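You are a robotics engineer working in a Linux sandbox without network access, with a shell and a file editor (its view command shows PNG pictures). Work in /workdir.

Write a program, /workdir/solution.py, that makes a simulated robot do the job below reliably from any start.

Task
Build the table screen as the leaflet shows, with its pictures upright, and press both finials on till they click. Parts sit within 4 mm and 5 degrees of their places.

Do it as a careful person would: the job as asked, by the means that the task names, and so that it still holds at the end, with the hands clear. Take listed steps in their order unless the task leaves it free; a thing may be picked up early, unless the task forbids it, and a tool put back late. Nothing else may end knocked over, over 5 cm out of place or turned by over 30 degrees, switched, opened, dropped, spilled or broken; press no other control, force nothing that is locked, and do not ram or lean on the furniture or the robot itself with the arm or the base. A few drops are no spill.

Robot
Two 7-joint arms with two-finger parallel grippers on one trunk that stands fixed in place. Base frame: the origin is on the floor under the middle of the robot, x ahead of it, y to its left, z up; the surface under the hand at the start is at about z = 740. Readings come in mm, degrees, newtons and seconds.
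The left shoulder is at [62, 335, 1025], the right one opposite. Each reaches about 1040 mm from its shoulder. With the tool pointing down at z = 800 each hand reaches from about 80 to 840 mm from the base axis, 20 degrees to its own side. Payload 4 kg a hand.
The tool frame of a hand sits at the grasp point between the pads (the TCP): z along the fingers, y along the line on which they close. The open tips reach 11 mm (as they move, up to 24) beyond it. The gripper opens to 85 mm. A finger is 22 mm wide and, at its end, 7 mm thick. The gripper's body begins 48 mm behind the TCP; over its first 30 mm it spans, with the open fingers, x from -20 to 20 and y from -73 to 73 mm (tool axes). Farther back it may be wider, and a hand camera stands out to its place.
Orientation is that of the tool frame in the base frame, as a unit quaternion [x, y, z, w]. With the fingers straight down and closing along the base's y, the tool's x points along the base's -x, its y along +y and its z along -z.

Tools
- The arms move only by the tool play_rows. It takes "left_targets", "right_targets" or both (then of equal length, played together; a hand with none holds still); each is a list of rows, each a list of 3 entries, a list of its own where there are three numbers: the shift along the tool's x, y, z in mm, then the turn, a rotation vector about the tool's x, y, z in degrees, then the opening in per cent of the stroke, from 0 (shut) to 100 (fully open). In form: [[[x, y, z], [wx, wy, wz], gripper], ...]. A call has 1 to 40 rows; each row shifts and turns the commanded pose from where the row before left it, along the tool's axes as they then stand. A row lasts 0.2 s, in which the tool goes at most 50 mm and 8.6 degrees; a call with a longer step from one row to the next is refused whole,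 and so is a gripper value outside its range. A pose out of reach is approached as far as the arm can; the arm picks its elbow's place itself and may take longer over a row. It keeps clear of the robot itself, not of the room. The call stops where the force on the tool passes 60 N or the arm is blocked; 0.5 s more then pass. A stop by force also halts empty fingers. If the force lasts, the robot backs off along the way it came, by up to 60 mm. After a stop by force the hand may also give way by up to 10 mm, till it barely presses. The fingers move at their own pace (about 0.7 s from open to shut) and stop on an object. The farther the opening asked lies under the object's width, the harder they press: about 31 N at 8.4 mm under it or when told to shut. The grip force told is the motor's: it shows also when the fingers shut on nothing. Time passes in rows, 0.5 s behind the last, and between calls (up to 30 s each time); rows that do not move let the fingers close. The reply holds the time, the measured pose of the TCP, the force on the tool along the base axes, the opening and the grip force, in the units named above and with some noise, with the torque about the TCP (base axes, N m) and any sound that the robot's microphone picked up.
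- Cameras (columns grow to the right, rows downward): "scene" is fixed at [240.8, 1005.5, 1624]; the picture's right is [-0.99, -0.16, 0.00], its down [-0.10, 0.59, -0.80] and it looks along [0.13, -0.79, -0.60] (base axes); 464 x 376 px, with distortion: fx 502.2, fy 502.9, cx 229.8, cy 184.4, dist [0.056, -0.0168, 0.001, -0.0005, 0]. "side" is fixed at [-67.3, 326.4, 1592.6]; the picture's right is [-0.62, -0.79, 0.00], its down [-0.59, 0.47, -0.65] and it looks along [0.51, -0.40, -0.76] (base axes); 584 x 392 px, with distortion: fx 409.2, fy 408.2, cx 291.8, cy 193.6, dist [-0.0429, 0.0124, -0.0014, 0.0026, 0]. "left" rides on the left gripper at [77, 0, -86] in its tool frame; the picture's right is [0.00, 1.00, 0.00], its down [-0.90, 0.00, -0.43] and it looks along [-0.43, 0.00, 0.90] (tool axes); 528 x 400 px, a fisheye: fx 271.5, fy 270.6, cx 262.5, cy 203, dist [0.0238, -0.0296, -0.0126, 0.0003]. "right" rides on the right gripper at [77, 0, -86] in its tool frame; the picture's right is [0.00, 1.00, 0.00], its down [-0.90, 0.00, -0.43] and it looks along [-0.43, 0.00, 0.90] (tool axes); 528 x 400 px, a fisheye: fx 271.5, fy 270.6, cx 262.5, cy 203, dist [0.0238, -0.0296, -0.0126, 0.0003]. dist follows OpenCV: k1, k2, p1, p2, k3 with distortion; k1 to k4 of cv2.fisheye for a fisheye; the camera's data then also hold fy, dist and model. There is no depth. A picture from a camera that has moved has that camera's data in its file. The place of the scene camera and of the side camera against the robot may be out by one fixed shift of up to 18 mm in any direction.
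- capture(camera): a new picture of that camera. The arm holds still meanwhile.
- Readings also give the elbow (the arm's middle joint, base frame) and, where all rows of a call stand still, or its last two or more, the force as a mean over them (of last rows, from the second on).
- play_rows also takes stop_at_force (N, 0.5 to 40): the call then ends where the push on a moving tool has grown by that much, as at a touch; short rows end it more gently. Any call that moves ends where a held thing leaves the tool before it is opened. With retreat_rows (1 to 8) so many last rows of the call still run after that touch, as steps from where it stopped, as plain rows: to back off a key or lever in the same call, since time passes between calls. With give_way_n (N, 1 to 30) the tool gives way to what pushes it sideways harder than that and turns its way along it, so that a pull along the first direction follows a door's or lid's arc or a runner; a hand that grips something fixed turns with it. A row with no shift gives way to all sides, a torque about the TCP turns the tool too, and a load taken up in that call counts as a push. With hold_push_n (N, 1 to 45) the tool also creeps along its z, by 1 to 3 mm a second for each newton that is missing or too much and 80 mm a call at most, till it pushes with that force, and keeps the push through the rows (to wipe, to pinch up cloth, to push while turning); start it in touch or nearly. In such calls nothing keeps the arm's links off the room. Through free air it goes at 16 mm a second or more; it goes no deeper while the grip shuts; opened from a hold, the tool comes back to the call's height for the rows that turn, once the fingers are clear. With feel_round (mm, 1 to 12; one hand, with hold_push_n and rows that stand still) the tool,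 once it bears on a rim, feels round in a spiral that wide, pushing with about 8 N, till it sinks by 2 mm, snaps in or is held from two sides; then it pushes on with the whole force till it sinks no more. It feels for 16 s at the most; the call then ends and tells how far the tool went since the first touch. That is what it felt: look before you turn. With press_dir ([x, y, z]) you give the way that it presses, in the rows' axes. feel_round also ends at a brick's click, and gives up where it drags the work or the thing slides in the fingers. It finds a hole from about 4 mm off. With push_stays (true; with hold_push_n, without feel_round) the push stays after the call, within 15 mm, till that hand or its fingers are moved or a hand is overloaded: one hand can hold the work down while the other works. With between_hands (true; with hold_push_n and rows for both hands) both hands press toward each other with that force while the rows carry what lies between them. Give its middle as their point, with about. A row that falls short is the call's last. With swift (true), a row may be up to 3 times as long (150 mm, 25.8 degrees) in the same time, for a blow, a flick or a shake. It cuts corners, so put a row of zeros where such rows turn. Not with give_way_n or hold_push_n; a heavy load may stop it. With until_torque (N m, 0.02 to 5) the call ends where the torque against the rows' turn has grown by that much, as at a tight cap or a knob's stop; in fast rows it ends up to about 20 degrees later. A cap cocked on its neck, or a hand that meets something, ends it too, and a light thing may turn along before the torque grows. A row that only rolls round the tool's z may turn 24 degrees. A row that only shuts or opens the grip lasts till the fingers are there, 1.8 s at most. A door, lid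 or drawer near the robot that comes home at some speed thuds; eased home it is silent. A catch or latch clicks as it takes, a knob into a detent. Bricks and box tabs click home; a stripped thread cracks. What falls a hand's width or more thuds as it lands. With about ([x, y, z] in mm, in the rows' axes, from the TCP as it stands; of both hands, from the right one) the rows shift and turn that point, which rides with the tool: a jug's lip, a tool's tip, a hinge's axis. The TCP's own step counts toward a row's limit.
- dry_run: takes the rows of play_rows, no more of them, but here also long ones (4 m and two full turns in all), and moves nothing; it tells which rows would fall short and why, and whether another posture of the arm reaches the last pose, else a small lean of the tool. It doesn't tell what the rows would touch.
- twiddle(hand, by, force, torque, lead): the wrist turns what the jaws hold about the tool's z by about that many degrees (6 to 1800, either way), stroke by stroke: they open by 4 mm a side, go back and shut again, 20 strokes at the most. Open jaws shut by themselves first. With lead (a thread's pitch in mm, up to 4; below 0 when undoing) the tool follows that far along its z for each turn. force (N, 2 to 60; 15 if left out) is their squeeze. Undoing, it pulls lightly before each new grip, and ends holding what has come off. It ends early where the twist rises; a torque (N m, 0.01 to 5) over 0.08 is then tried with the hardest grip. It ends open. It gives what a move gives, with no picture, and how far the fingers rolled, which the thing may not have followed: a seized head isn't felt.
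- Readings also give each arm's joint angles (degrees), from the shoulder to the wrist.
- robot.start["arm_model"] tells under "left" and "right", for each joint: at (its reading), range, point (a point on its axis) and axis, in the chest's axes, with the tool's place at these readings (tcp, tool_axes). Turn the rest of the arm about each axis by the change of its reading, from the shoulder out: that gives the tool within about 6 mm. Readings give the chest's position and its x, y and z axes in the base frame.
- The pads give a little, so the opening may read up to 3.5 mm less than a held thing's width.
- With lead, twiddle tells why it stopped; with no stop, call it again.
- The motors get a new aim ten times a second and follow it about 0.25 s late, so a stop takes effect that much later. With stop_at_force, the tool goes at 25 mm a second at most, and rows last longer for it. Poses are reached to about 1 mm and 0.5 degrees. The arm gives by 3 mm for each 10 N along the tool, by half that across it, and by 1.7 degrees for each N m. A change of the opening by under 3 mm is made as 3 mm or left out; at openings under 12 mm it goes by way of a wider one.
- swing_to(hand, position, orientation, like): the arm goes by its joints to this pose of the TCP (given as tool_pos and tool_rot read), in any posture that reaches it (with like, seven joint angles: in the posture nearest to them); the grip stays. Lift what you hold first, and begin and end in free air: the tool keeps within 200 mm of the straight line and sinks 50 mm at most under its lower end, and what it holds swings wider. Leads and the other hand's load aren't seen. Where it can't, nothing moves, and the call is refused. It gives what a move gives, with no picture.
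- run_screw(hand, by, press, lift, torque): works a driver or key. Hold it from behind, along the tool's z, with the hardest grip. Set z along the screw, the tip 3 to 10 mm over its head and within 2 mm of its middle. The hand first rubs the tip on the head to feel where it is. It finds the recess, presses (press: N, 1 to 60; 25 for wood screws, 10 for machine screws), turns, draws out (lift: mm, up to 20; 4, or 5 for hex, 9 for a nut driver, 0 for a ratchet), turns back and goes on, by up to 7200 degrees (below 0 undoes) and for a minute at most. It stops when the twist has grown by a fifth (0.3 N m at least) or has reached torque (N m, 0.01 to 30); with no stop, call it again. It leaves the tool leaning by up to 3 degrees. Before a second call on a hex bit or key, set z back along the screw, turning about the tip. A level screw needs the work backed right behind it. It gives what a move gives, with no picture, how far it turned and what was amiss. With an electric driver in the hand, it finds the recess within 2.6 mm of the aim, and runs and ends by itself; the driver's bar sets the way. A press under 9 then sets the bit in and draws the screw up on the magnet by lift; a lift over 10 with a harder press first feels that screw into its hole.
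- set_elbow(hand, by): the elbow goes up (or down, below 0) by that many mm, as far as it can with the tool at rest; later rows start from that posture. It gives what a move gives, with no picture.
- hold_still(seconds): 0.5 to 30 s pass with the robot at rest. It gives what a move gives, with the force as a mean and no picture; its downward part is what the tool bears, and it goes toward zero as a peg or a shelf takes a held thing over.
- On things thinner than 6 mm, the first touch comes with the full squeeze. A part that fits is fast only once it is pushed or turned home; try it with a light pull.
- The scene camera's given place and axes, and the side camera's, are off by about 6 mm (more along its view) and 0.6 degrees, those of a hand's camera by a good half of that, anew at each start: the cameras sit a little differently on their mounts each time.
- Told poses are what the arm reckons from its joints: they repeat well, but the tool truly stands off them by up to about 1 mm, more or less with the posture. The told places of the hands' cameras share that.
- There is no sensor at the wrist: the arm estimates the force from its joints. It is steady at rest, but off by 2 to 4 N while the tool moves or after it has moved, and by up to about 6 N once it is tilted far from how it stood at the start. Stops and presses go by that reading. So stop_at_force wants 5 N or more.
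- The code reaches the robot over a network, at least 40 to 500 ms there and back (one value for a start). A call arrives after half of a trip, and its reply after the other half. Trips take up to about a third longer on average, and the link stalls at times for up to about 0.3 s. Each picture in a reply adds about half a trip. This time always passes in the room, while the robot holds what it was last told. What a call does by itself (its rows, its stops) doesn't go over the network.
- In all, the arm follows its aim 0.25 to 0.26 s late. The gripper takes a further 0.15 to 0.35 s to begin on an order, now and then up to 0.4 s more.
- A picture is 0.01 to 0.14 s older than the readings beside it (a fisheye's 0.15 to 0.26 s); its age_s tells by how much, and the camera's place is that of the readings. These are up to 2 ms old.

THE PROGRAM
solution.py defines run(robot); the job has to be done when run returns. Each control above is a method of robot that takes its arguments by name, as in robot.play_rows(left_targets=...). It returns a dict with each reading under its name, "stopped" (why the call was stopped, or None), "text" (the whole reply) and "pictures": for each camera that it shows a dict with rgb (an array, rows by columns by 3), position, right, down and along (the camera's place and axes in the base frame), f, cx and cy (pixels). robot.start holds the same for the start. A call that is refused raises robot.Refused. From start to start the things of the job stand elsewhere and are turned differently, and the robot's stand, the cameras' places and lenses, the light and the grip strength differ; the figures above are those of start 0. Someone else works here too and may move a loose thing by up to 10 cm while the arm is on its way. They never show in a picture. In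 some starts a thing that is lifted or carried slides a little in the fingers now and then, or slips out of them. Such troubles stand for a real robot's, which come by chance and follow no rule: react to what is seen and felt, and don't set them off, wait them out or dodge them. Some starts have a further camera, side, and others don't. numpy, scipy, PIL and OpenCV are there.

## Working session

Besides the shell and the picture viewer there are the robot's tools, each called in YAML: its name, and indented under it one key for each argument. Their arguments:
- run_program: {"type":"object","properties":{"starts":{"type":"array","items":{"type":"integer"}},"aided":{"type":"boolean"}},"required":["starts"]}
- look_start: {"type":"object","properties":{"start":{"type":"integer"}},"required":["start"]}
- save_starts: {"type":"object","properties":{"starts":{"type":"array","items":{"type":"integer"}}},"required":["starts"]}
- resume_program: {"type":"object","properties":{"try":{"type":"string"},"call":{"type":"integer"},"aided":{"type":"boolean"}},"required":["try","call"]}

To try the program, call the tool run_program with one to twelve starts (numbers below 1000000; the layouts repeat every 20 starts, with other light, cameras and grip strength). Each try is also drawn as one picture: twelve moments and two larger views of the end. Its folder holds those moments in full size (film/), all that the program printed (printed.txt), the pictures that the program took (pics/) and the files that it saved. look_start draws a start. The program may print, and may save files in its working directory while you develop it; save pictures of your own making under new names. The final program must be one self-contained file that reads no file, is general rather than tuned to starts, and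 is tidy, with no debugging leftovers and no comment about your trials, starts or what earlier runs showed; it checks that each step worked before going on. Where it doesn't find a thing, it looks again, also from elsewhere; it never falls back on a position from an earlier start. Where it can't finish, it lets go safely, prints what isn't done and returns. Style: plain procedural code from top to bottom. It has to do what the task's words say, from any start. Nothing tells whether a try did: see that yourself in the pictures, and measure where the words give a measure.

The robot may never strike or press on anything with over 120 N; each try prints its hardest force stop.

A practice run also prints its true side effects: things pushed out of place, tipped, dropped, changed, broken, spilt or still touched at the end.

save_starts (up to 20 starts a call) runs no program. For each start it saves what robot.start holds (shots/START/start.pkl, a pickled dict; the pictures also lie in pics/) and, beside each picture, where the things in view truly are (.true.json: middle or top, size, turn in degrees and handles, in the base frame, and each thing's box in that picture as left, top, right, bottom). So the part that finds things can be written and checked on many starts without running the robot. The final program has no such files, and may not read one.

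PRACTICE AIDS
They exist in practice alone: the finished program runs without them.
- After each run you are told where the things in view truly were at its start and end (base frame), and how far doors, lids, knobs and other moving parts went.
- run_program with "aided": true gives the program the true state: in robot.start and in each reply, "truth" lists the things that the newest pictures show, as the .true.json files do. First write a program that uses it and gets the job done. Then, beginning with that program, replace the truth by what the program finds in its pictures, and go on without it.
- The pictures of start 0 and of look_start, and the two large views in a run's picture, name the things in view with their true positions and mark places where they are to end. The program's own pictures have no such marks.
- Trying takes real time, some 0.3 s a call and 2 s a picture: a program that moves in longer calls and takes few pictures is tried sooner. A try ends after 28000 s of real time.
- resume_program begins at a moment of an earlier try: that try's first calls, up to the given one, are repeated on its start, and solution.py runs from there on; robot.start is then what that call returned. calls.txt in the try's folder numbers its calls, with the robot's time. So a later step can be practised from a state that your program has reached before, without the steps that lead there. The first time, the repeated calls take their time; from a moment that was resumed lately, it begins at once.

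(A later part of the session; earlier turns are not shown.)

View /workdir/v/a.png

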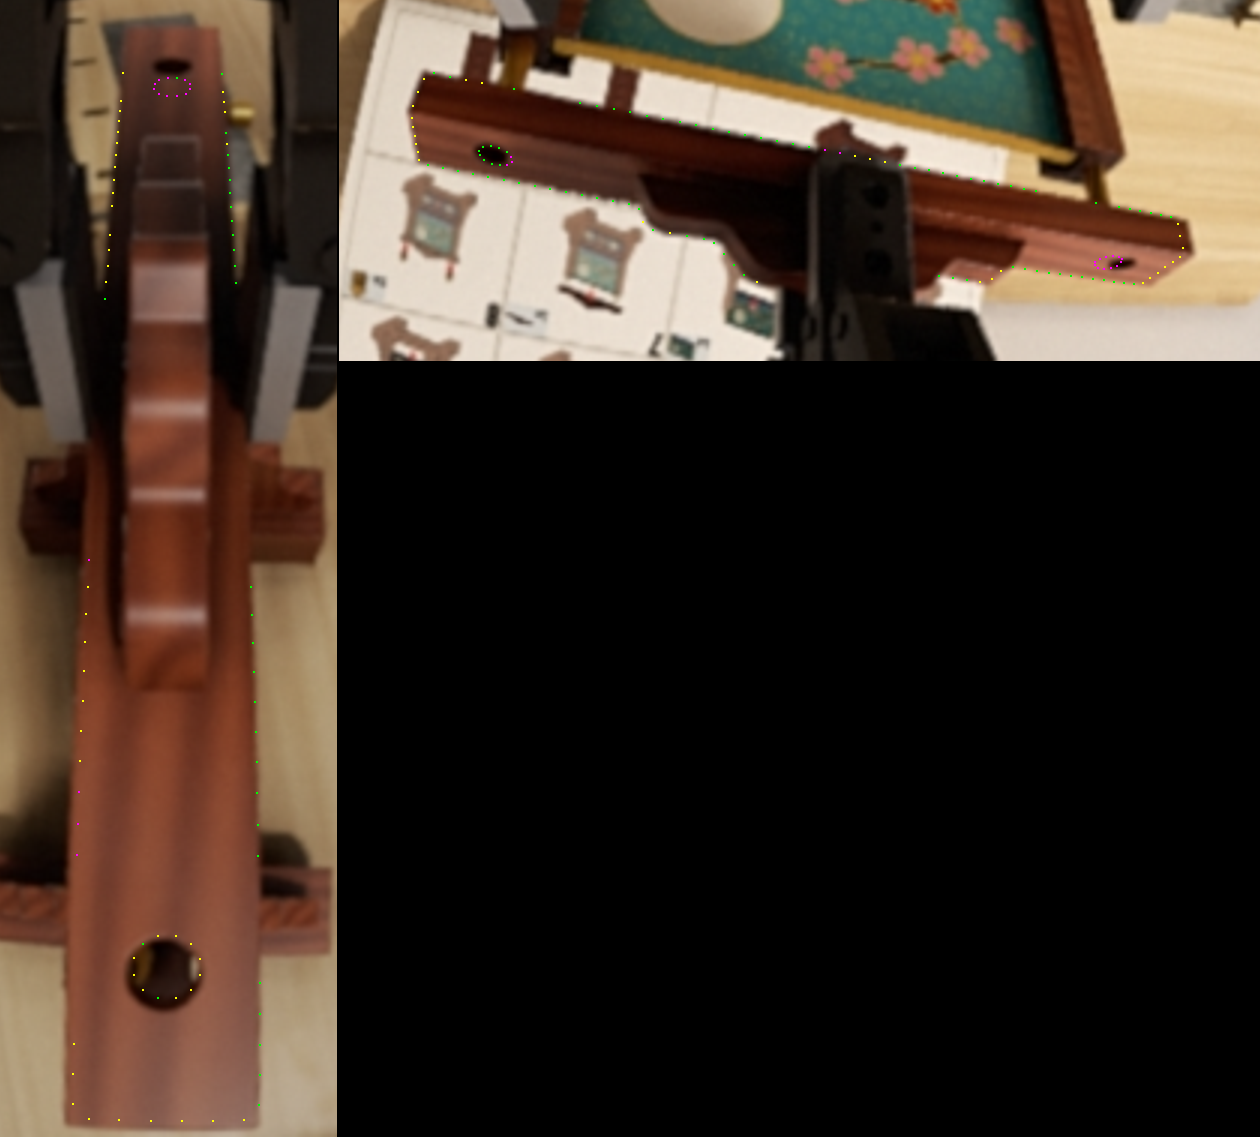

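```bash
cd /workdir && sed -n '55,68p' runs/017_start4/notes.txt | cut -c1-200 | grep -v stop:; cat > /tmp/t10.py <<'E'
import sys; sys.path.insert(0,'tools')
from dbg import *
m=module(); spy(m)
run=sys.argv[1]; R=Run(m,run)
for call in map(int,sys.argv[2:]):
    sn=[x for x in R.S if x[0]=='measure_in_hand' and x[1]<call][-1]
    a=R.restore(sn); item=a[1]
    V=m.look_at_frame(R,a[0]); w=V[1]
    print('watcher',w['pose'][:3,3]-(w['told']@m.arms[w['hand']]['lens'])[:3,3], m.step_between(w['told']@m.arms[w['hand']]['lens'],w['pose']), 'base z',m.the_base()['pose'][2,3])
    for p in m.seated(): print('   ',p['kind'],m.step_between(m.the_base()['pose']@p['seat'],p['pose']))
    a=R.restore(sn); item=a[1]; m.measure_in_hand(R,*a); V=m.VIEWS; w=V[1]
    print('watcher',w['pose'][:3,3]-(w['told']@m.arms[w['hand']]['lens'])[:3,3], m.step_between(w['told']@m.arms[w['hand']]['lens'],w['pose']), 'base z',m.the_base()['pose'][2,3], m.middle_of(item)-R.true(item)['centre'])
pack([draw(m,v,[item,m.the_base()]+m.seated(),m.scene+[w['gripper'] for w in V],3,crop=True,gain=float(os.environ.get("G",1))) for v in V[1:]])
E
cp /tmp/t10.py tools/t10.py; G=1.5 python3 tools/t10.py 017_start4 388
```

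```text
[335 t647] grip l plum panel 5.8 cost 0.0
[343 t669] meas l plum panel 1.0 0.67 d [-0.6  0.2  2.7  0.1  0.2  0.1] E[-0.1 -0.8  2.7] y-0.3 t0.4/0 | base E[-0.7  0.4  1. ] y-0.5 t0.0/0 p[-1.3  0.5] p[-0.4  0.4]
[348 t676] meas l plum panel 1.0 0.69 d [ 0.6 -0.3 -2.7 -0.2 -0.5 -0.2] E[-0.  -0.9 -0.6] y-0.5 t0.6/0 | base E[-0.9  0.4  0.7] y-0.5 t0.0/0 p[-1.1  0.8] p[-0.3  0.2]
[353 t682] meas l plum panel 1.0 0.62 d [-0.3  0.1 -4.6  0.1  0.3  0. ] E[-0.8 -0.1 -4.7] y-0.5 t0.3/0 | base E[-0.9  0.5  0.7] y-0.6 t0.0/0 p[-1.2  0.6] p[-0.4 -0. ]
[361 t703] seat l plum panel 0.0 0.91 d [ 0.4 -0.2  1.4 -0.3 -0.  -0. ] E[ 0.2 -0.6  0.2] y-0.6 t0.0/0 | base E[-0.8  0.4  0.7] y-0.6 t0.0/0 p[-1.1  0.1] p[-0.5  1.5]
[366 t720] close l top rail [1.91 1.2 ] 0.6 d [ 0.8  0.2  1.7  0.1  1.2 -0. ] E[ 0.3 -0.7 -0.9] y-0.1 t0.8/0 
[370 t727] grip l top rail 22.1 cost 1.0
[378 t748] meas l top rail 1.0 0.68 d [ 0.7  0.1  0.1  0.  -0.6 -0.2] E[ 0.   0.4 -1.1] y-0.5 t0.8/1 | base E[-0.6  0.7  0.6] y-0.5 t0.0/0 p[-0.9  1.9] p[-0.5  2.5]
[383 t754] meas l top rail 1.0 0.62 d [ 0.2  0.1 -2.  -0.1 -0.1  0.1] E[-0.1  0.6 -2.3] y-0.4 t0.2/0 | base E[-0.4  0.3  0.9] y-0.5 t0.0/0 p[-0.9  0.6] p[0.2 5.5]
[388 t760] meas l top rail 1.0 0.56 d [-0.8  0.3 -2.5  0.1 -0.3  0.2] E[-0.6 -0.  -5.5] y-0.4 t0.9/1 | base E[-0.5  0.4  1.9] y-0.6 t0.0/0 p[-0.8  0.5] p[4.6 1.1]
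[392 t767] meas l top rail 1.0 0.52 d [-1.1  0.1 -0.7  0.9 -6.9  0. ] E[-0.2 -0.2 -6.3] y-0.3 t6.9/7 | base E[-0.6  0.4  2.7] y-0.6 t0.0/0 p[0.4 0.4] p[2.1 2. ]
[399 t779] check_seat TROUBLE the top rail does not sit in its place
[399 t779] seat_part TROUBLE the top rail does not sit in its place
watcher [-3.03 -1.24 -0.76] [ 0.77  2.41 -2.21 -0.25  0.03  0.03] base z 740.6070829326485
    brace [ 0.  0.  0. -0.  0. -0.]
    brace [-0.04  0.   -0.   -0.   -0.03  0.  ]
    brace [ 0.  0.  0. -0.  0. -0.]
    brace [ 0.22 -0.42  0.05  0.42  0.21 -0.01]
    post [-0.02  0.3  -0.02 -1.16  0.17 -0.05]
    post [-0.42 -0.61 -0.09  1.54 -0.82 -0.01]
    narrow panel [-0.01 -0.43  0.09  0.02 -0.04 -0.05]
    middle rail [-0.16 -1.23  0.3   0.24  0.03  0.08]
    plum panel [-0.02 -0.29 -0.24 -4.63  0.03  0.02]
watcher [-2.14 -2.1  -1.72] [ 1.75  2.79 -1.06 -0.34  0.09  0.04] base z 741.3410974334548 [-0.57 -0.   -5.49]
```

View /workdir/v/a.png

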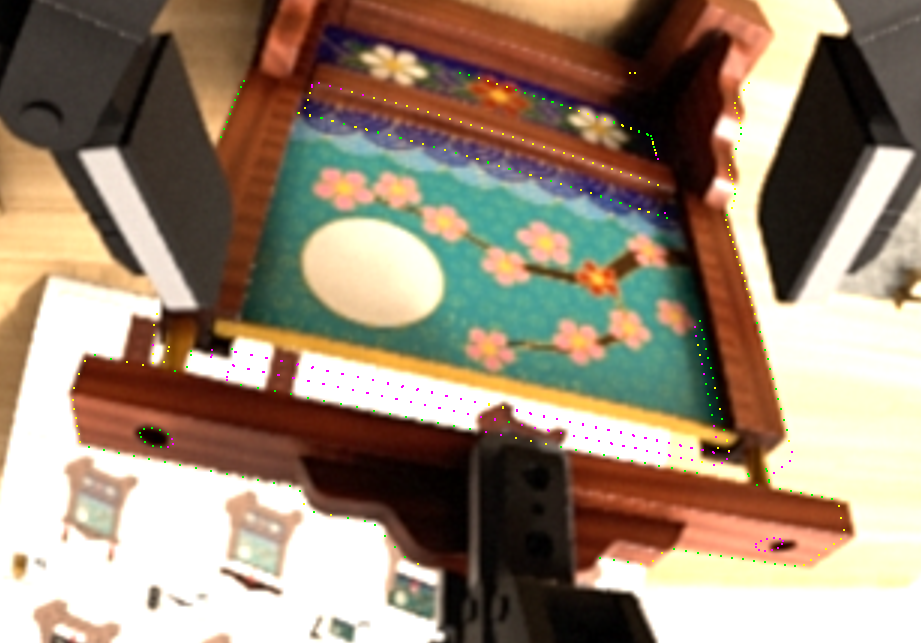

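```bash
cd /workdir && cat tools/frame.py; python3 tools/frame.py runs/017_start4 378 392 2>&1 | cut -c1-220 | head -30
```

```text
import sys,pickle,numpy as np
np.set_printoptions(precision=1,suppress=True,linewidth=220)
L=pickle.load(open('runs/'+sys.argv[1]+'/log.pkl','rb')); last=None
for i in range(int(sys.argv[2]),min(len(L),int(sys.argv[3])+1)):
    n,k,o=L[i]
    if not isinstance(o,dict) or n=='capture': continue
    T=o.get('truth') or []; b=[t for t in T if t['name']=='screen base']
    if not b: continue
    b=b[0]; a=np.radians(b['yaw']); R=np.array([[np.cos(a),np.sin(a)],[-np.sin(a),np.cos(a)]]); s=''
    for t in T:
        p=R@(np.array(t['centre'])-b['centre'])[:2]
        if t['name'] not in('screen base','carved brace') and np.linalg.norm(p)<100: s+=f"{t['name'][:4]} {p} z{t['foot_top_z'][0]-773:.0f} t{t['tilt']}; "
    if s!=last: print(i,n[:5],s)
    last=s
Traceback (most recent call last):
  File "/workdir/tools/frame.py", line 3, in <module>
    L=pickle.load(open('runs/'+sys.argv[1]+'/log.pkl','rb')); last=None
                  ~~~~^^^^^^^^^^^^^^^^^^^^^^^^^^^^^^^^^^^^^
FileNotFoundError: [Errno 2] No such file or directory: 'runs/runs/017_start4/log.pkl'
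```

```bash
cd /workdir && python3 tools/frame.py 017_start4 378 392 2>&1 | cut -c1-260 | head -30; cat > /tmp/t11.py <<'E'
import sys; sys.path.insert(0,'tools')
from dbg import *
m=module(); spy(m)
run=sys.argv[1]; R=Run(m,run); call=int(sys.argv[2])
sn=[x for x in R.S if x[0]=='measure_in_hand' and x[1]<call][-1]
a=R.restore(sn); item=a[1]
V=m.look(R,a[0],m.OTHER[a[0]])
for p in m.seated(): p['pose']=m.the_base()['pose']@p['seat']
pack([draw(m,v,[item,m.the_base()]+m.seated(),m.scene+[w['gripper'] for w in V],3,gain=float(os.environ.get("G",1))) for v in V[1:]])
E
G=1.3 python3 /tmp/t11.py 017_start4 388
```

```text
379 play_ groo [79.6 -0.8] z-20 t0; groo [-79.4  -0.2] z-20 t0; narr [-1.  -0.2] z0 t0; midd [0. 0.] z40 t0; plum [-0.8 -1.2] z54 t0; top  [ 0.6 -2.9] z221 t0; 
380 play_ groo [79.6 -0.8] z-20 t0; groo [-79.4  -0.2] z-20 t0; narr [-1.  -0.2] z0 t0; midd [0. 0.] z40 t0; plum [-0.8 -1.2] z54 t0; top  [ 0.6 -2.9] z189 t0; 
384 play_ groo [79.6 -0.8] z-20 t0; groo [-79.4  -0.2] z-20 t0; narr [-1.  -0.2] z0 t0; midd [0. 0.] z40 t0; plum [-0.8 -1.2] z54 t0; top  [ 0.8 -3.9] z192 t0; 
385 play_ groo [79.6 -0.8] z-20 t0; groo [-80.6   0.6] z-20 t0; narr [-1.  -0.2] z0 t0; midd [0. 0.] z40 t0; plum [-0.8 -1.2] z54 t0; top  [ 0.6 -2.9] z181 t1; 
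386 hold_ groo [79.6 -0.8] z-20 t0; groo [-80.6   0.6] z-20 t0; narr [-1.  -0.2] z0 t0; midd [0. 0.] z40 t0; plum [-0.8 -1.2] z54 t0; top  [ 0.6 -2.9] z180 t1; 
389 play_ groo [78.6 -1. ] z-20 t0; groo [-80.6   0.6] z-20 t0; narr [-1.  -0.2] z0 t0; midd [0. 0.] z40 t0; plum [-1.  -0.2] z54 t0; top  [ 0.4 -2. ] z159 t7; 
```

View /workdir/v/a.png

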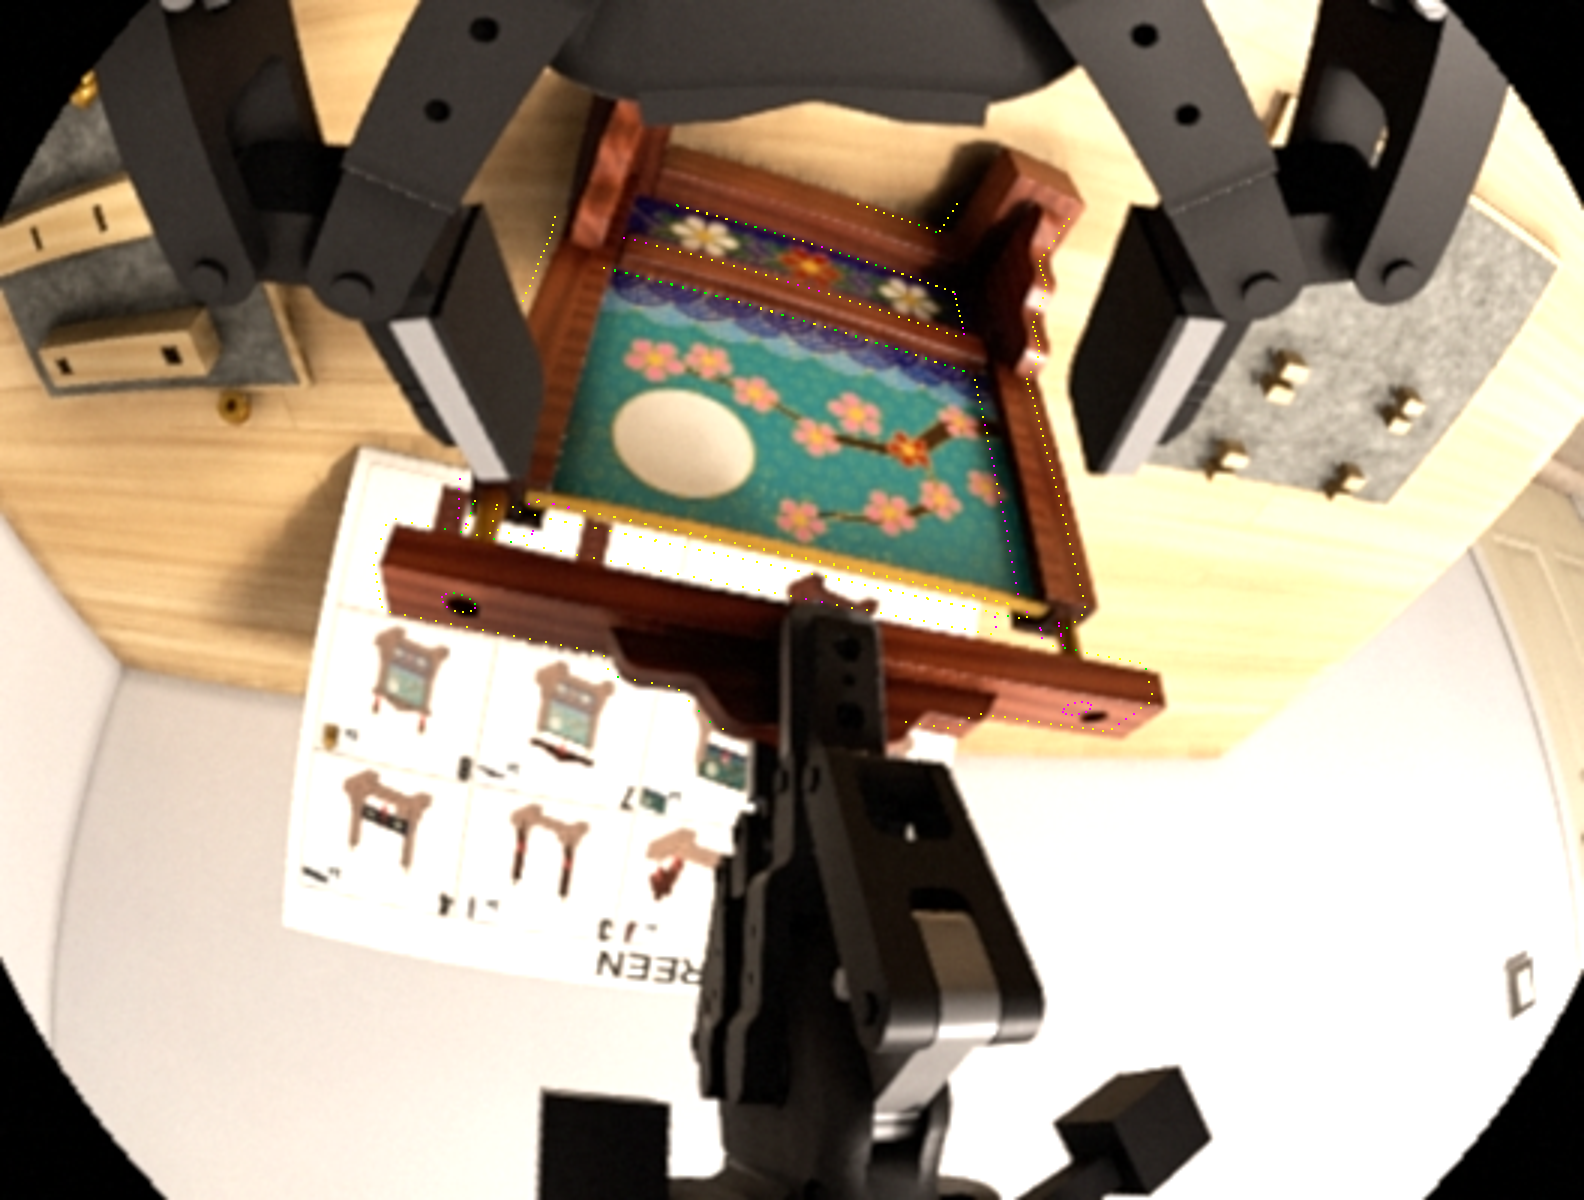

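```bash
cd /workdir && cat > /tmp/t12.py <<'E'
import sys; sys.path.insert(0,'tools')
from dbg import *
m=module(); spy(m)
for run in sys.argv[1:]:
    R=Run(m,run); S=R.snaps('check_seat'); print(run,[ (h,m.step_between(np.eye(4),S[0][3][1][h]['lens'])) for h in m.HANDS])
    for sn in S[:11]:
        a=R.restore(sn); V=m.look(R,a[0],m.OTHER[a[0]]); base=m.the_base(); parts=m.seated()
        for p in parts: p['pose']=base['pose']@p['seat']
        out=[]
        b0=base['pose']
        for v in V:
            p0=v['pose']; sh=m.fit([v],[base]+parts,m.scene+[w['gripper'] for w in V],[([v],None,[3,3,3,0.01,0.01,0.3])],((12,8,5),(3,2,2)))
            out.append((v['pose'][:3,3]-p0[:3,3],m.step_between(p0,v['pose']),sh[0]))
        print('  ',sn[1],a[1]['kind'][:6].ljust(6),a[0][0],out[0][0],'w',out[1][0],'own',out[1][1][[0,1,2,5]],round(out[1][2],2),'along',V[1]['pose'][:3,2],'down',V[1]['pose'][:3,1])
E
python3 /tmp/t12.py 017_start4 017_start5 017_start12 | sed 's/array//g' | cut -c1-210
```

```text
017_start4 [('left', ([-0.45,  1.6 ,  5.2 ,  0.06,  0.16, -0.32])), ('right', ([ 2.15,  2.99, -2.73, -0.11, -0.04,  0.51]))]
   54 brace  r [-0.15  0.03 -0.08] w [-0.87  1.85 -0.84] own [-1.51  1.33 -0.91  0.14] 0.72 along [-0.28 -0.84 -0.47] down [-0.95  0.3   0.05]
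   90 brace  r [-0.23  0.33 -0.16] w [-0.26  1.91 -0.48] own [-1.28  0.78 -1.3  -0.12] 0.66 along [-0.28 -0.84 -0.47] down [-0.96  0.29  0.05]
   126 brace  r [-0.09  0.24  0.47] w [-0.16  4.58  0.86] own [-1.37 -0.05 -4.46  0.03] 0.55 along [ 0.03 -0.88 -0.47] down [-1.   -0.06  0.05]
   162 brace  r [ 0.11  0.36 -0.32] w [-0.19  0.93  0.22] own [-0.22  0.47 -0.83 -0.07] 0.68 along [-0.28 -0.84 -0.47] down [-0.95  0.29  0.05]
   200 post   r [-0.23  0.11  0.12] w [ 0.14  0.69 -0.12] own [ 0.   -0.22 -0.68 -0.13] 0.85 along [-0.19 -0.97 -0.14] down [-0.03 -0.14  0.99]
   237 post   r [ 0.08  0.16 -0.05] w [-0.01  2.32  0.43] own [ 0.34  0.12 -2.33 -0.1 ] 0.6 along [ 0.15 -0.98 -0.14] down [ 0.02 -0.13  0.99]
   277 narrow l [ 0.01 -0.55 -0.11] w [ 0.55 -2.14  0.21] own [-2.14  0.13 -0.55 -0.12] 0.37 along [ 0.87  0.47 -0.14] down [0.12 0.07 0.99]
   322 middle l [-0.03 -0.46  0.36] w [ 0.85 -2.68  0.34] own [-2.76  0.25 -0.58 -0.12] 0.42 along [ 0.87  0.47 -0.14] down [0.12 0.07 0.99]
   358 plum p l [-0.08  0.44 -0.02] w [ 2.27 -2.94  0.17] own [ 3.24 -1.16  1.41 -0.14] 0.6 along [ 0.82  0.12 -0.56] down [-0.55 -0.09 -0.83]
   396 top ra l [ 0.01 -0.5   1.85] w [  1.21  -3.53 -12.61] own [ 3.65 10.1   7.6   0.14] 0.0 along [ 0.82  0.13 -0.56] down [-0.55 -0.08 -0.83]
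   505 finial r [1.81 0.12 1.95] w [-0.82  0.83 -2.03] own [ 0.29 -2.3  -0.29 -0.37] 0.2 along [ 0.79 -0.49 -0.37] down [ 0.32 -0.19  0.93]
017_start5 [('left', ([-1.57,  0.1 , -0.59,  0.19, -0.18, -0.12])), ('right', ([-1.81,  2.45, -4.78, -0.02,  0.15,  0.3 ]))]
   54 brace  r [ 0.4  -0.1  -0.13] w [-0.43  1.09  0.02] own [-0.29  1.03 -0.47  0.24] 0.64 along [-0.59 -0.66 -0.47] down [-0.76  0.65  0.05]
   88 brace  r [0.23 0.36 0.38] w [-0.56  0.94  0.66] own [ 0.55  1.13 -0.26  0.11] 0.68 along [-0.78 -0.41 -0.47] down [-0.49  0.87  0.05]
   127 brace  r [ 0.13 -0.09  0.14] w [0.19 1.29 0.13] own [ 1.05 -0.17 -0.77 -0.13] 0.65 along [ 0.65 -0.66 -0.37] down [ 0.27 -0.26  0.93]
   169 brace  r [-0.11 -0.91  0.37] w [ 0.15 -0.31  0.16] own [-0.11  0.27  0.24  0.09] 0.69 along [ 0.66 -0.66 -0.37] down [ 0.26 -0.27  0.93]
   211 post   r [ 0.17 -0.09  0.07] w [-0.56 -0.02 -0.27] own [-0.08  0.4   0.47  0.02] 0.84 along [-0.59 -0.66 -0.47] down [-0.77  0.64  0.05]
   253 post   r [-0.22 -0.22 -0.04] w [ 0.31  1.49 -0.13] own [ 1.48 -0.25 -0.28 -0.01] 0.84 along [ 0.84 -0.39 -0.38] down [ 0.34 -0.16  0.93]
   290 narrow l [-0.38  0.35 -1.69] w [-1.03 -0.12  0.8 ] own [-1.02 -0.55 -0.61 -0.03] 0.47 along [ 0.07  0.83 -0.56] down [-0.05 -0.56 -0.83]
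   336 middle l [ 0.25  0.65 -0.79] w [-0.47 -0.33  0.58] own [-0.44 -0.27 -0.63 -0.09] 0.5 along [ 0.08  0.83 -0.56] down [-0.05 -0.56 -0.83]
   373 plum p l [-0.01  0.04 -1.62] w [-0.19 -0.05  0.72] own [-0.19 -0.55 -0.46 -0.03] 0.64 along [ 0.08  0.83 -0.56] down [-0.05 -0.56 -0.83]
   410 top ra l [ 0.18 -0.47 -0.61] w [-0.25 -0.48  0.68] own [-0.21 -0.28 -0.79 -0.11] 0.59 along [ 0.08  0.83 -0.56] down [-0.05 -0.56 -0.83]
   627 finial r [ 0.07 -2.18 -0.1 ] w [2.6  1.53 3.  ] own [ 1.23  0.21 -4.07 -0.16] 0.37 along [-0.78 -0.41 -0.47] down [-0.49  0.87  0.05]
017_start12 [('left', ([ 2.56,  1.15,  2.4 , -0.03, -0.07, -0.02])), ('right', ([  0.39,   2.87, -10.68,  -0.08,   0.26,   0.53]))]
   54 brace  r [-0.21 -0.56 -0.08] w [ 1.09 -2.23  1.4 ] own [-2.36 -0.76  1.4   0.09] 0.71 along [ 0.65 -0.6  -0.46] down [0.7  0.71 0.05]
   85 brace  r [-0.05 -0.36  0.08] w [ 1.47 -2.05  1.74] own [-2.71 -0.36  1.38 -0.05] 0.65 along [ 0.65 -0.6  -0.46] down [0.7  0.71 0.05]
   121 brace  r [ 0.08 -0.71 -0.13] w [-0.24  0.75  2.09] own [-0.04 -1.28 -1.83 -0.08] 0.67 along [ 0.28 -0.78 -0.56] down [-0.19  0.53 -0.83]
   156 brace  r [0.15 0.29 0.14] w [-2.1   1.38  1.88] own [-0.7  -1.21 -2.81 -0.02] 0.71 along [ 0.4  -0.79 -0.47] down [0.9  0.43 0.05]
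   198 post   r [-0.25 -0.22  0.44] w [ 1.23 -1.02  0.83] own [-0.27  1.37  1.15 -0.06] 0.75 along [ 0.8  -0.46 -0.38] down [ 0.33 -0.19  0.93]
   239 post   r [-0.1  -0.44 -0.97] w [-0.81  0.09  1.67] own [-1.31 -0.62 -1.16  0.1 ] 0.81 along [ 0.39 -0.79 -0.46] down [0.91 0.42 0.05]
   275 narrow l [-0.02 -0.35 -0.23] w [ 0.67 -0.06  0.17] own [-0.61  0.27  0.2   0.1 ] 0.62 along [ 0.47  0.8  -0.37] down [0.19 0.32 0.93]
   322 middle l [0.1  0.01 0.5 ] w [-0.6   1.35  1.78] own [-0.83 -2.16  0.02  0.15] 0.52 along [ 0.14  0.82 -0.56] down [-0.1  -0.55 -0.83]
   360 plum p l [-0.17 -0.33 -0.95] w [-0.75  0.88 -0.03] own [-0.89 -0.39  0.63  0.06] 0.66 along [ 0.14  0.82 -0.56] down [-0.1  -0.55 -0.83]
   430 plum p l [-0.32  0.01 -1.12] w [-1.14  0.92 -0.1 ] own [-1.28 -0.32  0.63  0.13] 0.68 along [ 0.15  0.81 -0.56] down [-0.1  -0.55 -0.83]
   489 top ra r [ 0.17 -0.14 -0.71] w [-0.17 -0.81 -1.78] own [0.04 1.01 1.69 0.14] 0.55 along [-0.14 -0.82 -0.56] down [ 0.1   0.55 -0.83]
```

```bash
cd /workdir && cat > /tmp/t13.py <<'E'
import sys; sys.path.insert(0,'tools')
from dbg import *
m=module(); spy(m); ims=[]
for run,call,k in (('017_start4',388,1),('017_start4',388,0),('017_start4',322,0),('017_start12',519,0)):
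    R=Run(m,run); sn=[x for x in R.S if x[0] in('measure_in_hand','check_seat') and x[1]<call+1][-1]
    a=R.restore(sn); V=m.look(R,a[0],m.OTHER[a[0]]); v=V[k]
    px=m.grid(np.arange(528),np.arange(400),0)[...,:2]
    own=m.cast(v['pose'][:3,3],m.to_rays(v,px.reshape(-1,2)),[v['gripper']])[2].reshape(400,528)>=0
    import cv2
    im=cv2.resize(np.clip(255*(v['rgb']/255)**.6,0,255).astype(np.uint8),None,fx=1.6,fy=1.6); own=cv2.resize(own.astype(np.uint8),None,fx=1.6,fy=1.6)
    im[cv2.morphologyEx(own,cv2.MORPH_GRADIENT,np.ones((2,2)))>0]=(0,255,0); ims.append(Image.fromarray(im).rotate(180)); print(v['width'])
pack(ims,width=1700)
E
python3 /tmp/t13.py
```

```text
85.1
22.1
28.8
17.7
```

View /workdir/v/a.png

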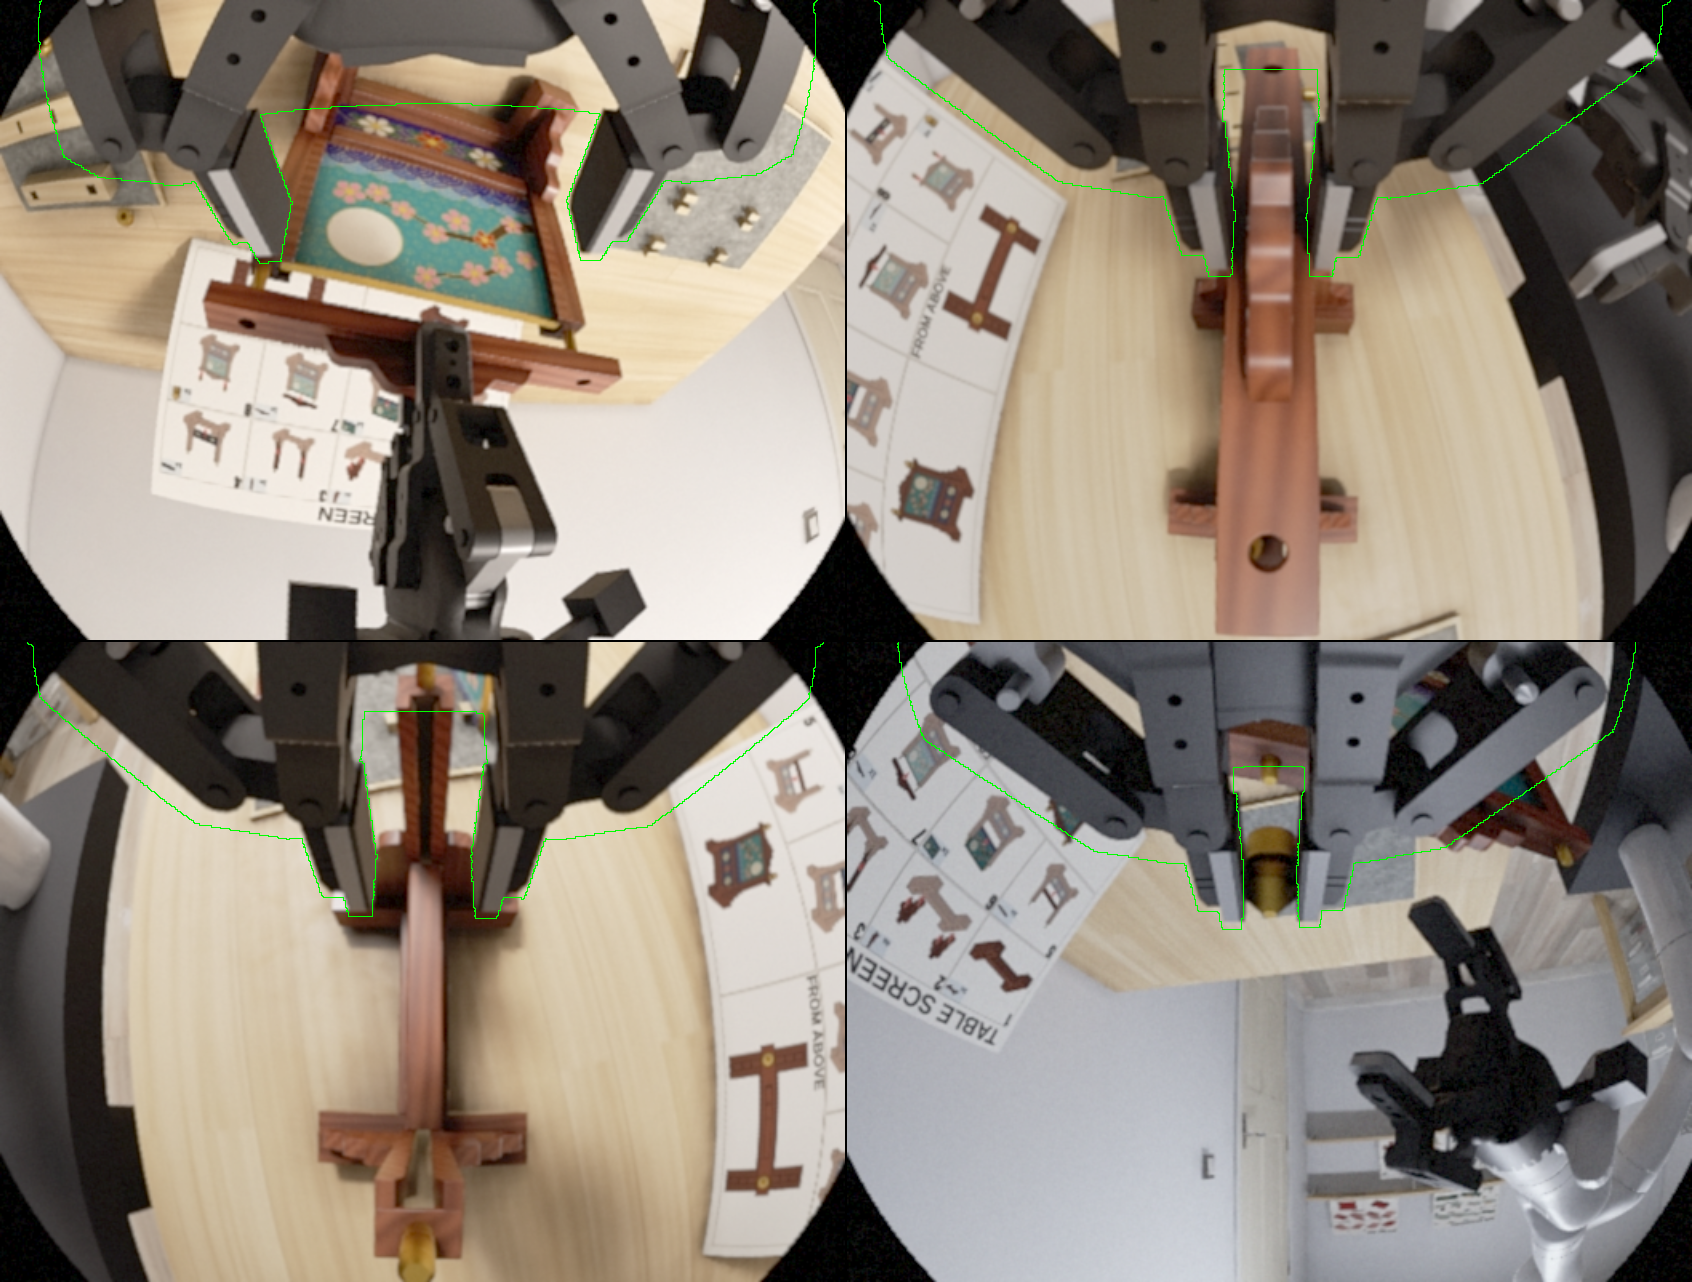

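```bash
cd /workdir && cp -r src /tmp/src_017 && python3 - <<'E'
def sub(p,a,b):
    s=open(p).read(); assert s.count(a)==1,(p,a,s.count(a)); open(p,'w').write(s.replace(a,b))
A,B,C,D,E,F=['src/'+n for n in('a_shapes.py','b_vision.py','c_motion.py','d_finding.py','e_grasping.py','f_building.py')]
sub(A,"box((-71.7, 71.7), (-3.05, 3.05), (0.1, height - 0.1), ENAMEL)","box((-71.7, 71.7), (-3.05, 3.05), (3, height - 0.6), ENAMEL)")
sub(A,"box((-20, 20), (-36, 36), (-103, -48), ROBOT)","box((-20, 20), (-36, 36), (-103, -54), ROBOT)")
sub(D,'''            item["share"] = (shares[0] + np.mean(shares[1:] or shares)) / 2 - 0.07 * may_tilt
''','''            item["share"] = (shares[0] + np.mean(shares[1:] or shares)) / 2 - 0.07 * may_tilt
            if kind == "finial" and abs(item["pose"][2, 2]) < 0.95:
                item["pose"] = frame(item["pose"][:3, 3], item["pose"][:3, 2], np.cross(UP, item["pose"][:3, 2]))
''')
sub(E,'''    item["pose"] = likest(found, supposed)
''','''    item["pose"] = found["pose"] if item["kind"] == "finial" else likest(found, supposed)
''')
sub(F,'''IN_ITS_SEAT = np.array([0.5, 0.5, 0.3, 0.6, 0.6, 0.5])
BETWEEN_CAMERAS = np.array([0.8, 0.8, 0.8, 0.08, 0.08, 0.08])''','''IN_ITS_SEAT = np.array([0.3, 0.3, 0.2, 0.2, 0.2, 0.2])
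BETWEEN_CAMERAS = np.array([2, 2, 2, 0.15, 0.15, 0.15])''')
s=open(F).read(); a=s.index("def fit_frame"); b=s.index("def best_of")
s=s[:a]+'''def fit_frame(views, rounds, loose=()):
    """Fits the base with its parts and the second camera, and with them some (part, pivot, spread) that have play."""
    whole = [the_base()] + seated()
    freedoms = [([item], pivot, spread) for item, pivot, spread in loose]
    freedoms += [(whole, the_base()["pose"], [2, 2, 0.5, 0.08, 0.08, 1]), (views[1:], None, BETWEEN_CAMERAS)]
    items = whole + [item for item, _, _ in loose if not among(item, whole)]
    return fit(views, items, scene + [view["gripper"] for view in views], freedoms, rounds)


def look_at_frame(robot, hand):
    """Both hands' views, with the base and its parts found in them as this hand's camera sees the world."""
    views = look(robot, hand, OTHER[hand])
    for _ in range(2):
        supposed = the_base()["pose"]
        set_base(supposed)
        shares = fit_frame(views, ((9, 6, 4), (3, 2)))
        if max(shares[0], np.mean(shares)) > 0.35:
            return views
        set_base(supposed)
        if not find_base([corrected(view) for view in views], around(the_base(), 260)):
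            break
    raise Trouble("the base is not where it was")


'''+s[b:]
open(F,'w').write(s)
sub(F,"    fit_frame(views, item, (pads, IN_THE_FINGERS))\n","    fit_frame(views, ((3, 2, 2),), [(item, pads, IN_THE_FINGERS)] + [(part, None, IN_ITS_SEAT) for part in seated()])\n")
sub(D,'''    if found:
        old["pose"] = found["pose"]
        for part in parts:
            part["pose"] = old["pose"] @ part["seat"]
''','''    if found:
        set_base(found["pose"])
''')
sub(D,'''def find_base(views, area):''','''def set_base(pose):
    """Stands the base level on the table, with its parts in their seats."""
    the_base()["pose"] = shift(*pose[:2, 3], TABLE) @ turn(z=heading(pose[:3, 0]))
    for part in seated():
        part["pose"] = the_base()["pose"] @ part["seat"]


def find_base(views, area):''')
E
cat > tools/evalm.py <<'E'
import sys; sys.path.insert(0,'/workdir/tools')
from dbg import *
from multiprocessing import Pool
def one(run):
    m=module(); spy(m); R=Run(m,run); out=[]; last=None
    if os.environ.get('SET'): exec(os.environ['SET'],m.__dict__)
    for sn in R.snaps('measure_in_hand'):
        prev=(m.the_base()['pose'],m.arms[last[0]]['grip']) if last else None
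        a=R.restore(sn); hand,item=a
        key=(hand,sn[2][1],m.arms[hand]['first grip'].tobytes())
        if last==key and sn[1]-lastcall<9: m.the_base()['pose'],m.arms[hand]['grip']=prev
        else: m.arms[hand]['grip']=m.arms[hand]['first grip'] if last!=key else m.arms[hand]['grip']
        last=key; lastcall=sn[1]
        try: r=m.measure_in_hand(R,hand,item)
        except m.Trouble as e: out.append((run,sn[1],item['kind'],None,str(e))); continue
        t,b=R.true(item),R.true(m.the_base())
        if t and b:
            ref=m.middle_of(m.the_base())-b['centre']
            P=[p for p in m.seated() if p['kind']=='post' and R.true(p)]
            if len(P)==2: ref=np.mean([m.middle_of(p)-R.true(p)['centre'] for p in P]+[ref],0)
            e=(m.middle_of(item)-t['centre']-ref)@m.the_base()['pose'][:3,:3]
            lean=[m.carry(m.inverse(m.the_base()['pose'])@p['pose'],175*m.UP)-m.carry(p['seat'],175*m.UP) for p in P]
            out.append((run,sn[1],item['kind'],e,np.abs(lean).max() if P else 0))
    return out
if __name__=='__main__':
    O=sum(Pool(2).map(one,sys.argv[1:]),[])
    for k in dict.fromkeys(o[2] for o in O):
        E=np.array([o[3] for o in O if o[2]==k and o[3] is not None]); print(k.ljust(13),len(E),'mean',E.mean(0),'sd',E.std(0),'max',abs(E).max(0),'lean',np.percentile([o[4] for o in O if o[2]==k and o[3] is not None],[50,100]))
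    for o in O:
        if o[3] is None or abs(o[3]).max()>float(os.environ.get('T',2.2)): print(*o)
E
export OMP_NUM_THREADS=1 OPENBLAS_NUM_THREADS=1; time python3 tools/evalm.py 017_start{1,4,5,6,12,19}
```

```text
brace         76 mean [-0.19  0.06 -0.34] sd [0.52 0.57 0.55] max [1.39 1.83 1.97] lean [0. 0.]
post          48 mean [ 0.23  0.26 -0.  ] sd [0.52 0.61 0.54] max [1.31 1.26 1.46] lean [0.02 0.74]
narrow panel  19 mean [ 0.07  0.28 -0.91] sd [0.45 0.3  0.65] max [1.13 0.71 2.2 ] lean [0.29 0.69]
middle rail   18 mean [ 0.11  0.09 -0.09] sd [0.39 0.45 0.41] max [0.85 1.04 0.85] lean [0.29 0.7 ]
plum panel    61 mean [ 2.9  -0.25 -1.81] sd [8.62 0.36 4.85] max [33.76  0.98 26.99] lean [0.37 0.97]
top rail      11 mean [ 0.11  0.3  -0.03] sd [0.23 0.88 0.35] max [0.69 1.72 0.68] lean [0.31 0.65]
finial        11 mean [-0.05 -0.14  0.1 ] sd [0.44 0.54 0.75] max [0.85 1.12 1.3 ] lean [0.26 0.61]
017_start1 285 narrow panel [-0.44  0.09 -2.2 ] 0.1734436489132666
017_start1 617 plum panel [33.76 -0.91  1.61] 0.23878970547555411
017_start1 621 plum panel [32.53 -0.18  0.02] 0.27988615383385707
017_start1 648 plum panel [23.62 -0.12 -3.29] 0.18700979863834277
017_start1 652 plum panel [22.41 -0.59  0.65] 0.2573666231164111
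017_start1 656 plum panel [23.56 -0.77 -0.14] 0.31279413239062137
017_start1 660 plum panel [23.25 -0.98 -0.65] 0.2877546832195934
017_start1 666 plum panel [25.01 -0.49 -0.89] 0.18886602102888192
017_start1 671 plum panel [  5.08   0.02 -26.99] 0.32326572930695363
017_start1 676 plum panel [  3.77  -0.73 -14.75] 0.39541424651559964
017_start1 680 plum panel [  1.48  -0.06 -20.89] 0.3998832706447786
017_start1 684 plum panel [ -2.57   0.02 -13.71] 0.35395496123197745
017_start4 345 plum panel [-0.89 -0.85 -2.37] 0.47963454688853346
017_start4 492 finial None the base is not where it was
017_start4 497 finial None the base is not where it was
017_start5 599 finial None the base is not where it was
real	1m13.469s
user	2m14.837s
sys	0m0.625s
```

```bash
cd /workdir && cat > tools/t10.py <<'E'
import sys; sys.path.insert(0,'tools')
from dbg import *
m=module(); spy(m); ims=[]
for arg in sys.argv[1:]:
    run,call=arg.split(':'); R=Run(m,run)
    sn=[x for x in R.S if x[0] in('measure_in_hand','check_seat') and x[1]<=int(call)][-1]
    a=R.restore(sn); item=a[1]; V=m.look(R,a[0],m.OTHER[a[0]]); m.set_base(m.the_base()['pose']); w=V[1]; p0=w['pose']; b0=m.the_base()['pose']
    sh=m.fit_frame(V,((9,6,4),(3,2)))
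    print(np.array(sh),'watcher',m.step_between(p0,w['pose']),'base',m.step_between(b0,m.the_base()['pose']))
    ims+=[draw(m,v,[item,m.the_base()]+m.seated(),m.scene+[w['gripper'] for w in V],2,crop=True,gain=float(os.environ.get("G",1))) for v in V]
pack(ims)
E
G=1.3 python3 tools/t10.py 017_start4:492 017_start5:599
```

```text
[0.27 0.   0.49 0.   0.53 0.63 0.41 0.   0.63 0.   0.8 ] watcher [-2.36 -1.77 -0.11 -0.08  0.03 -0.04] base [-1.68  1.66 -0.53  0.02 -0.   -0.28]
[0.24 0.   0.58 0.   0.   0.75 0.   0.   0.64 0.64 0.84] watcher [ 1.13 -0.82 -1.21 -0.13 -0.14 -0.34] base [ 1.28  0.16  0.84 -0.1   0.02  0.08]
```

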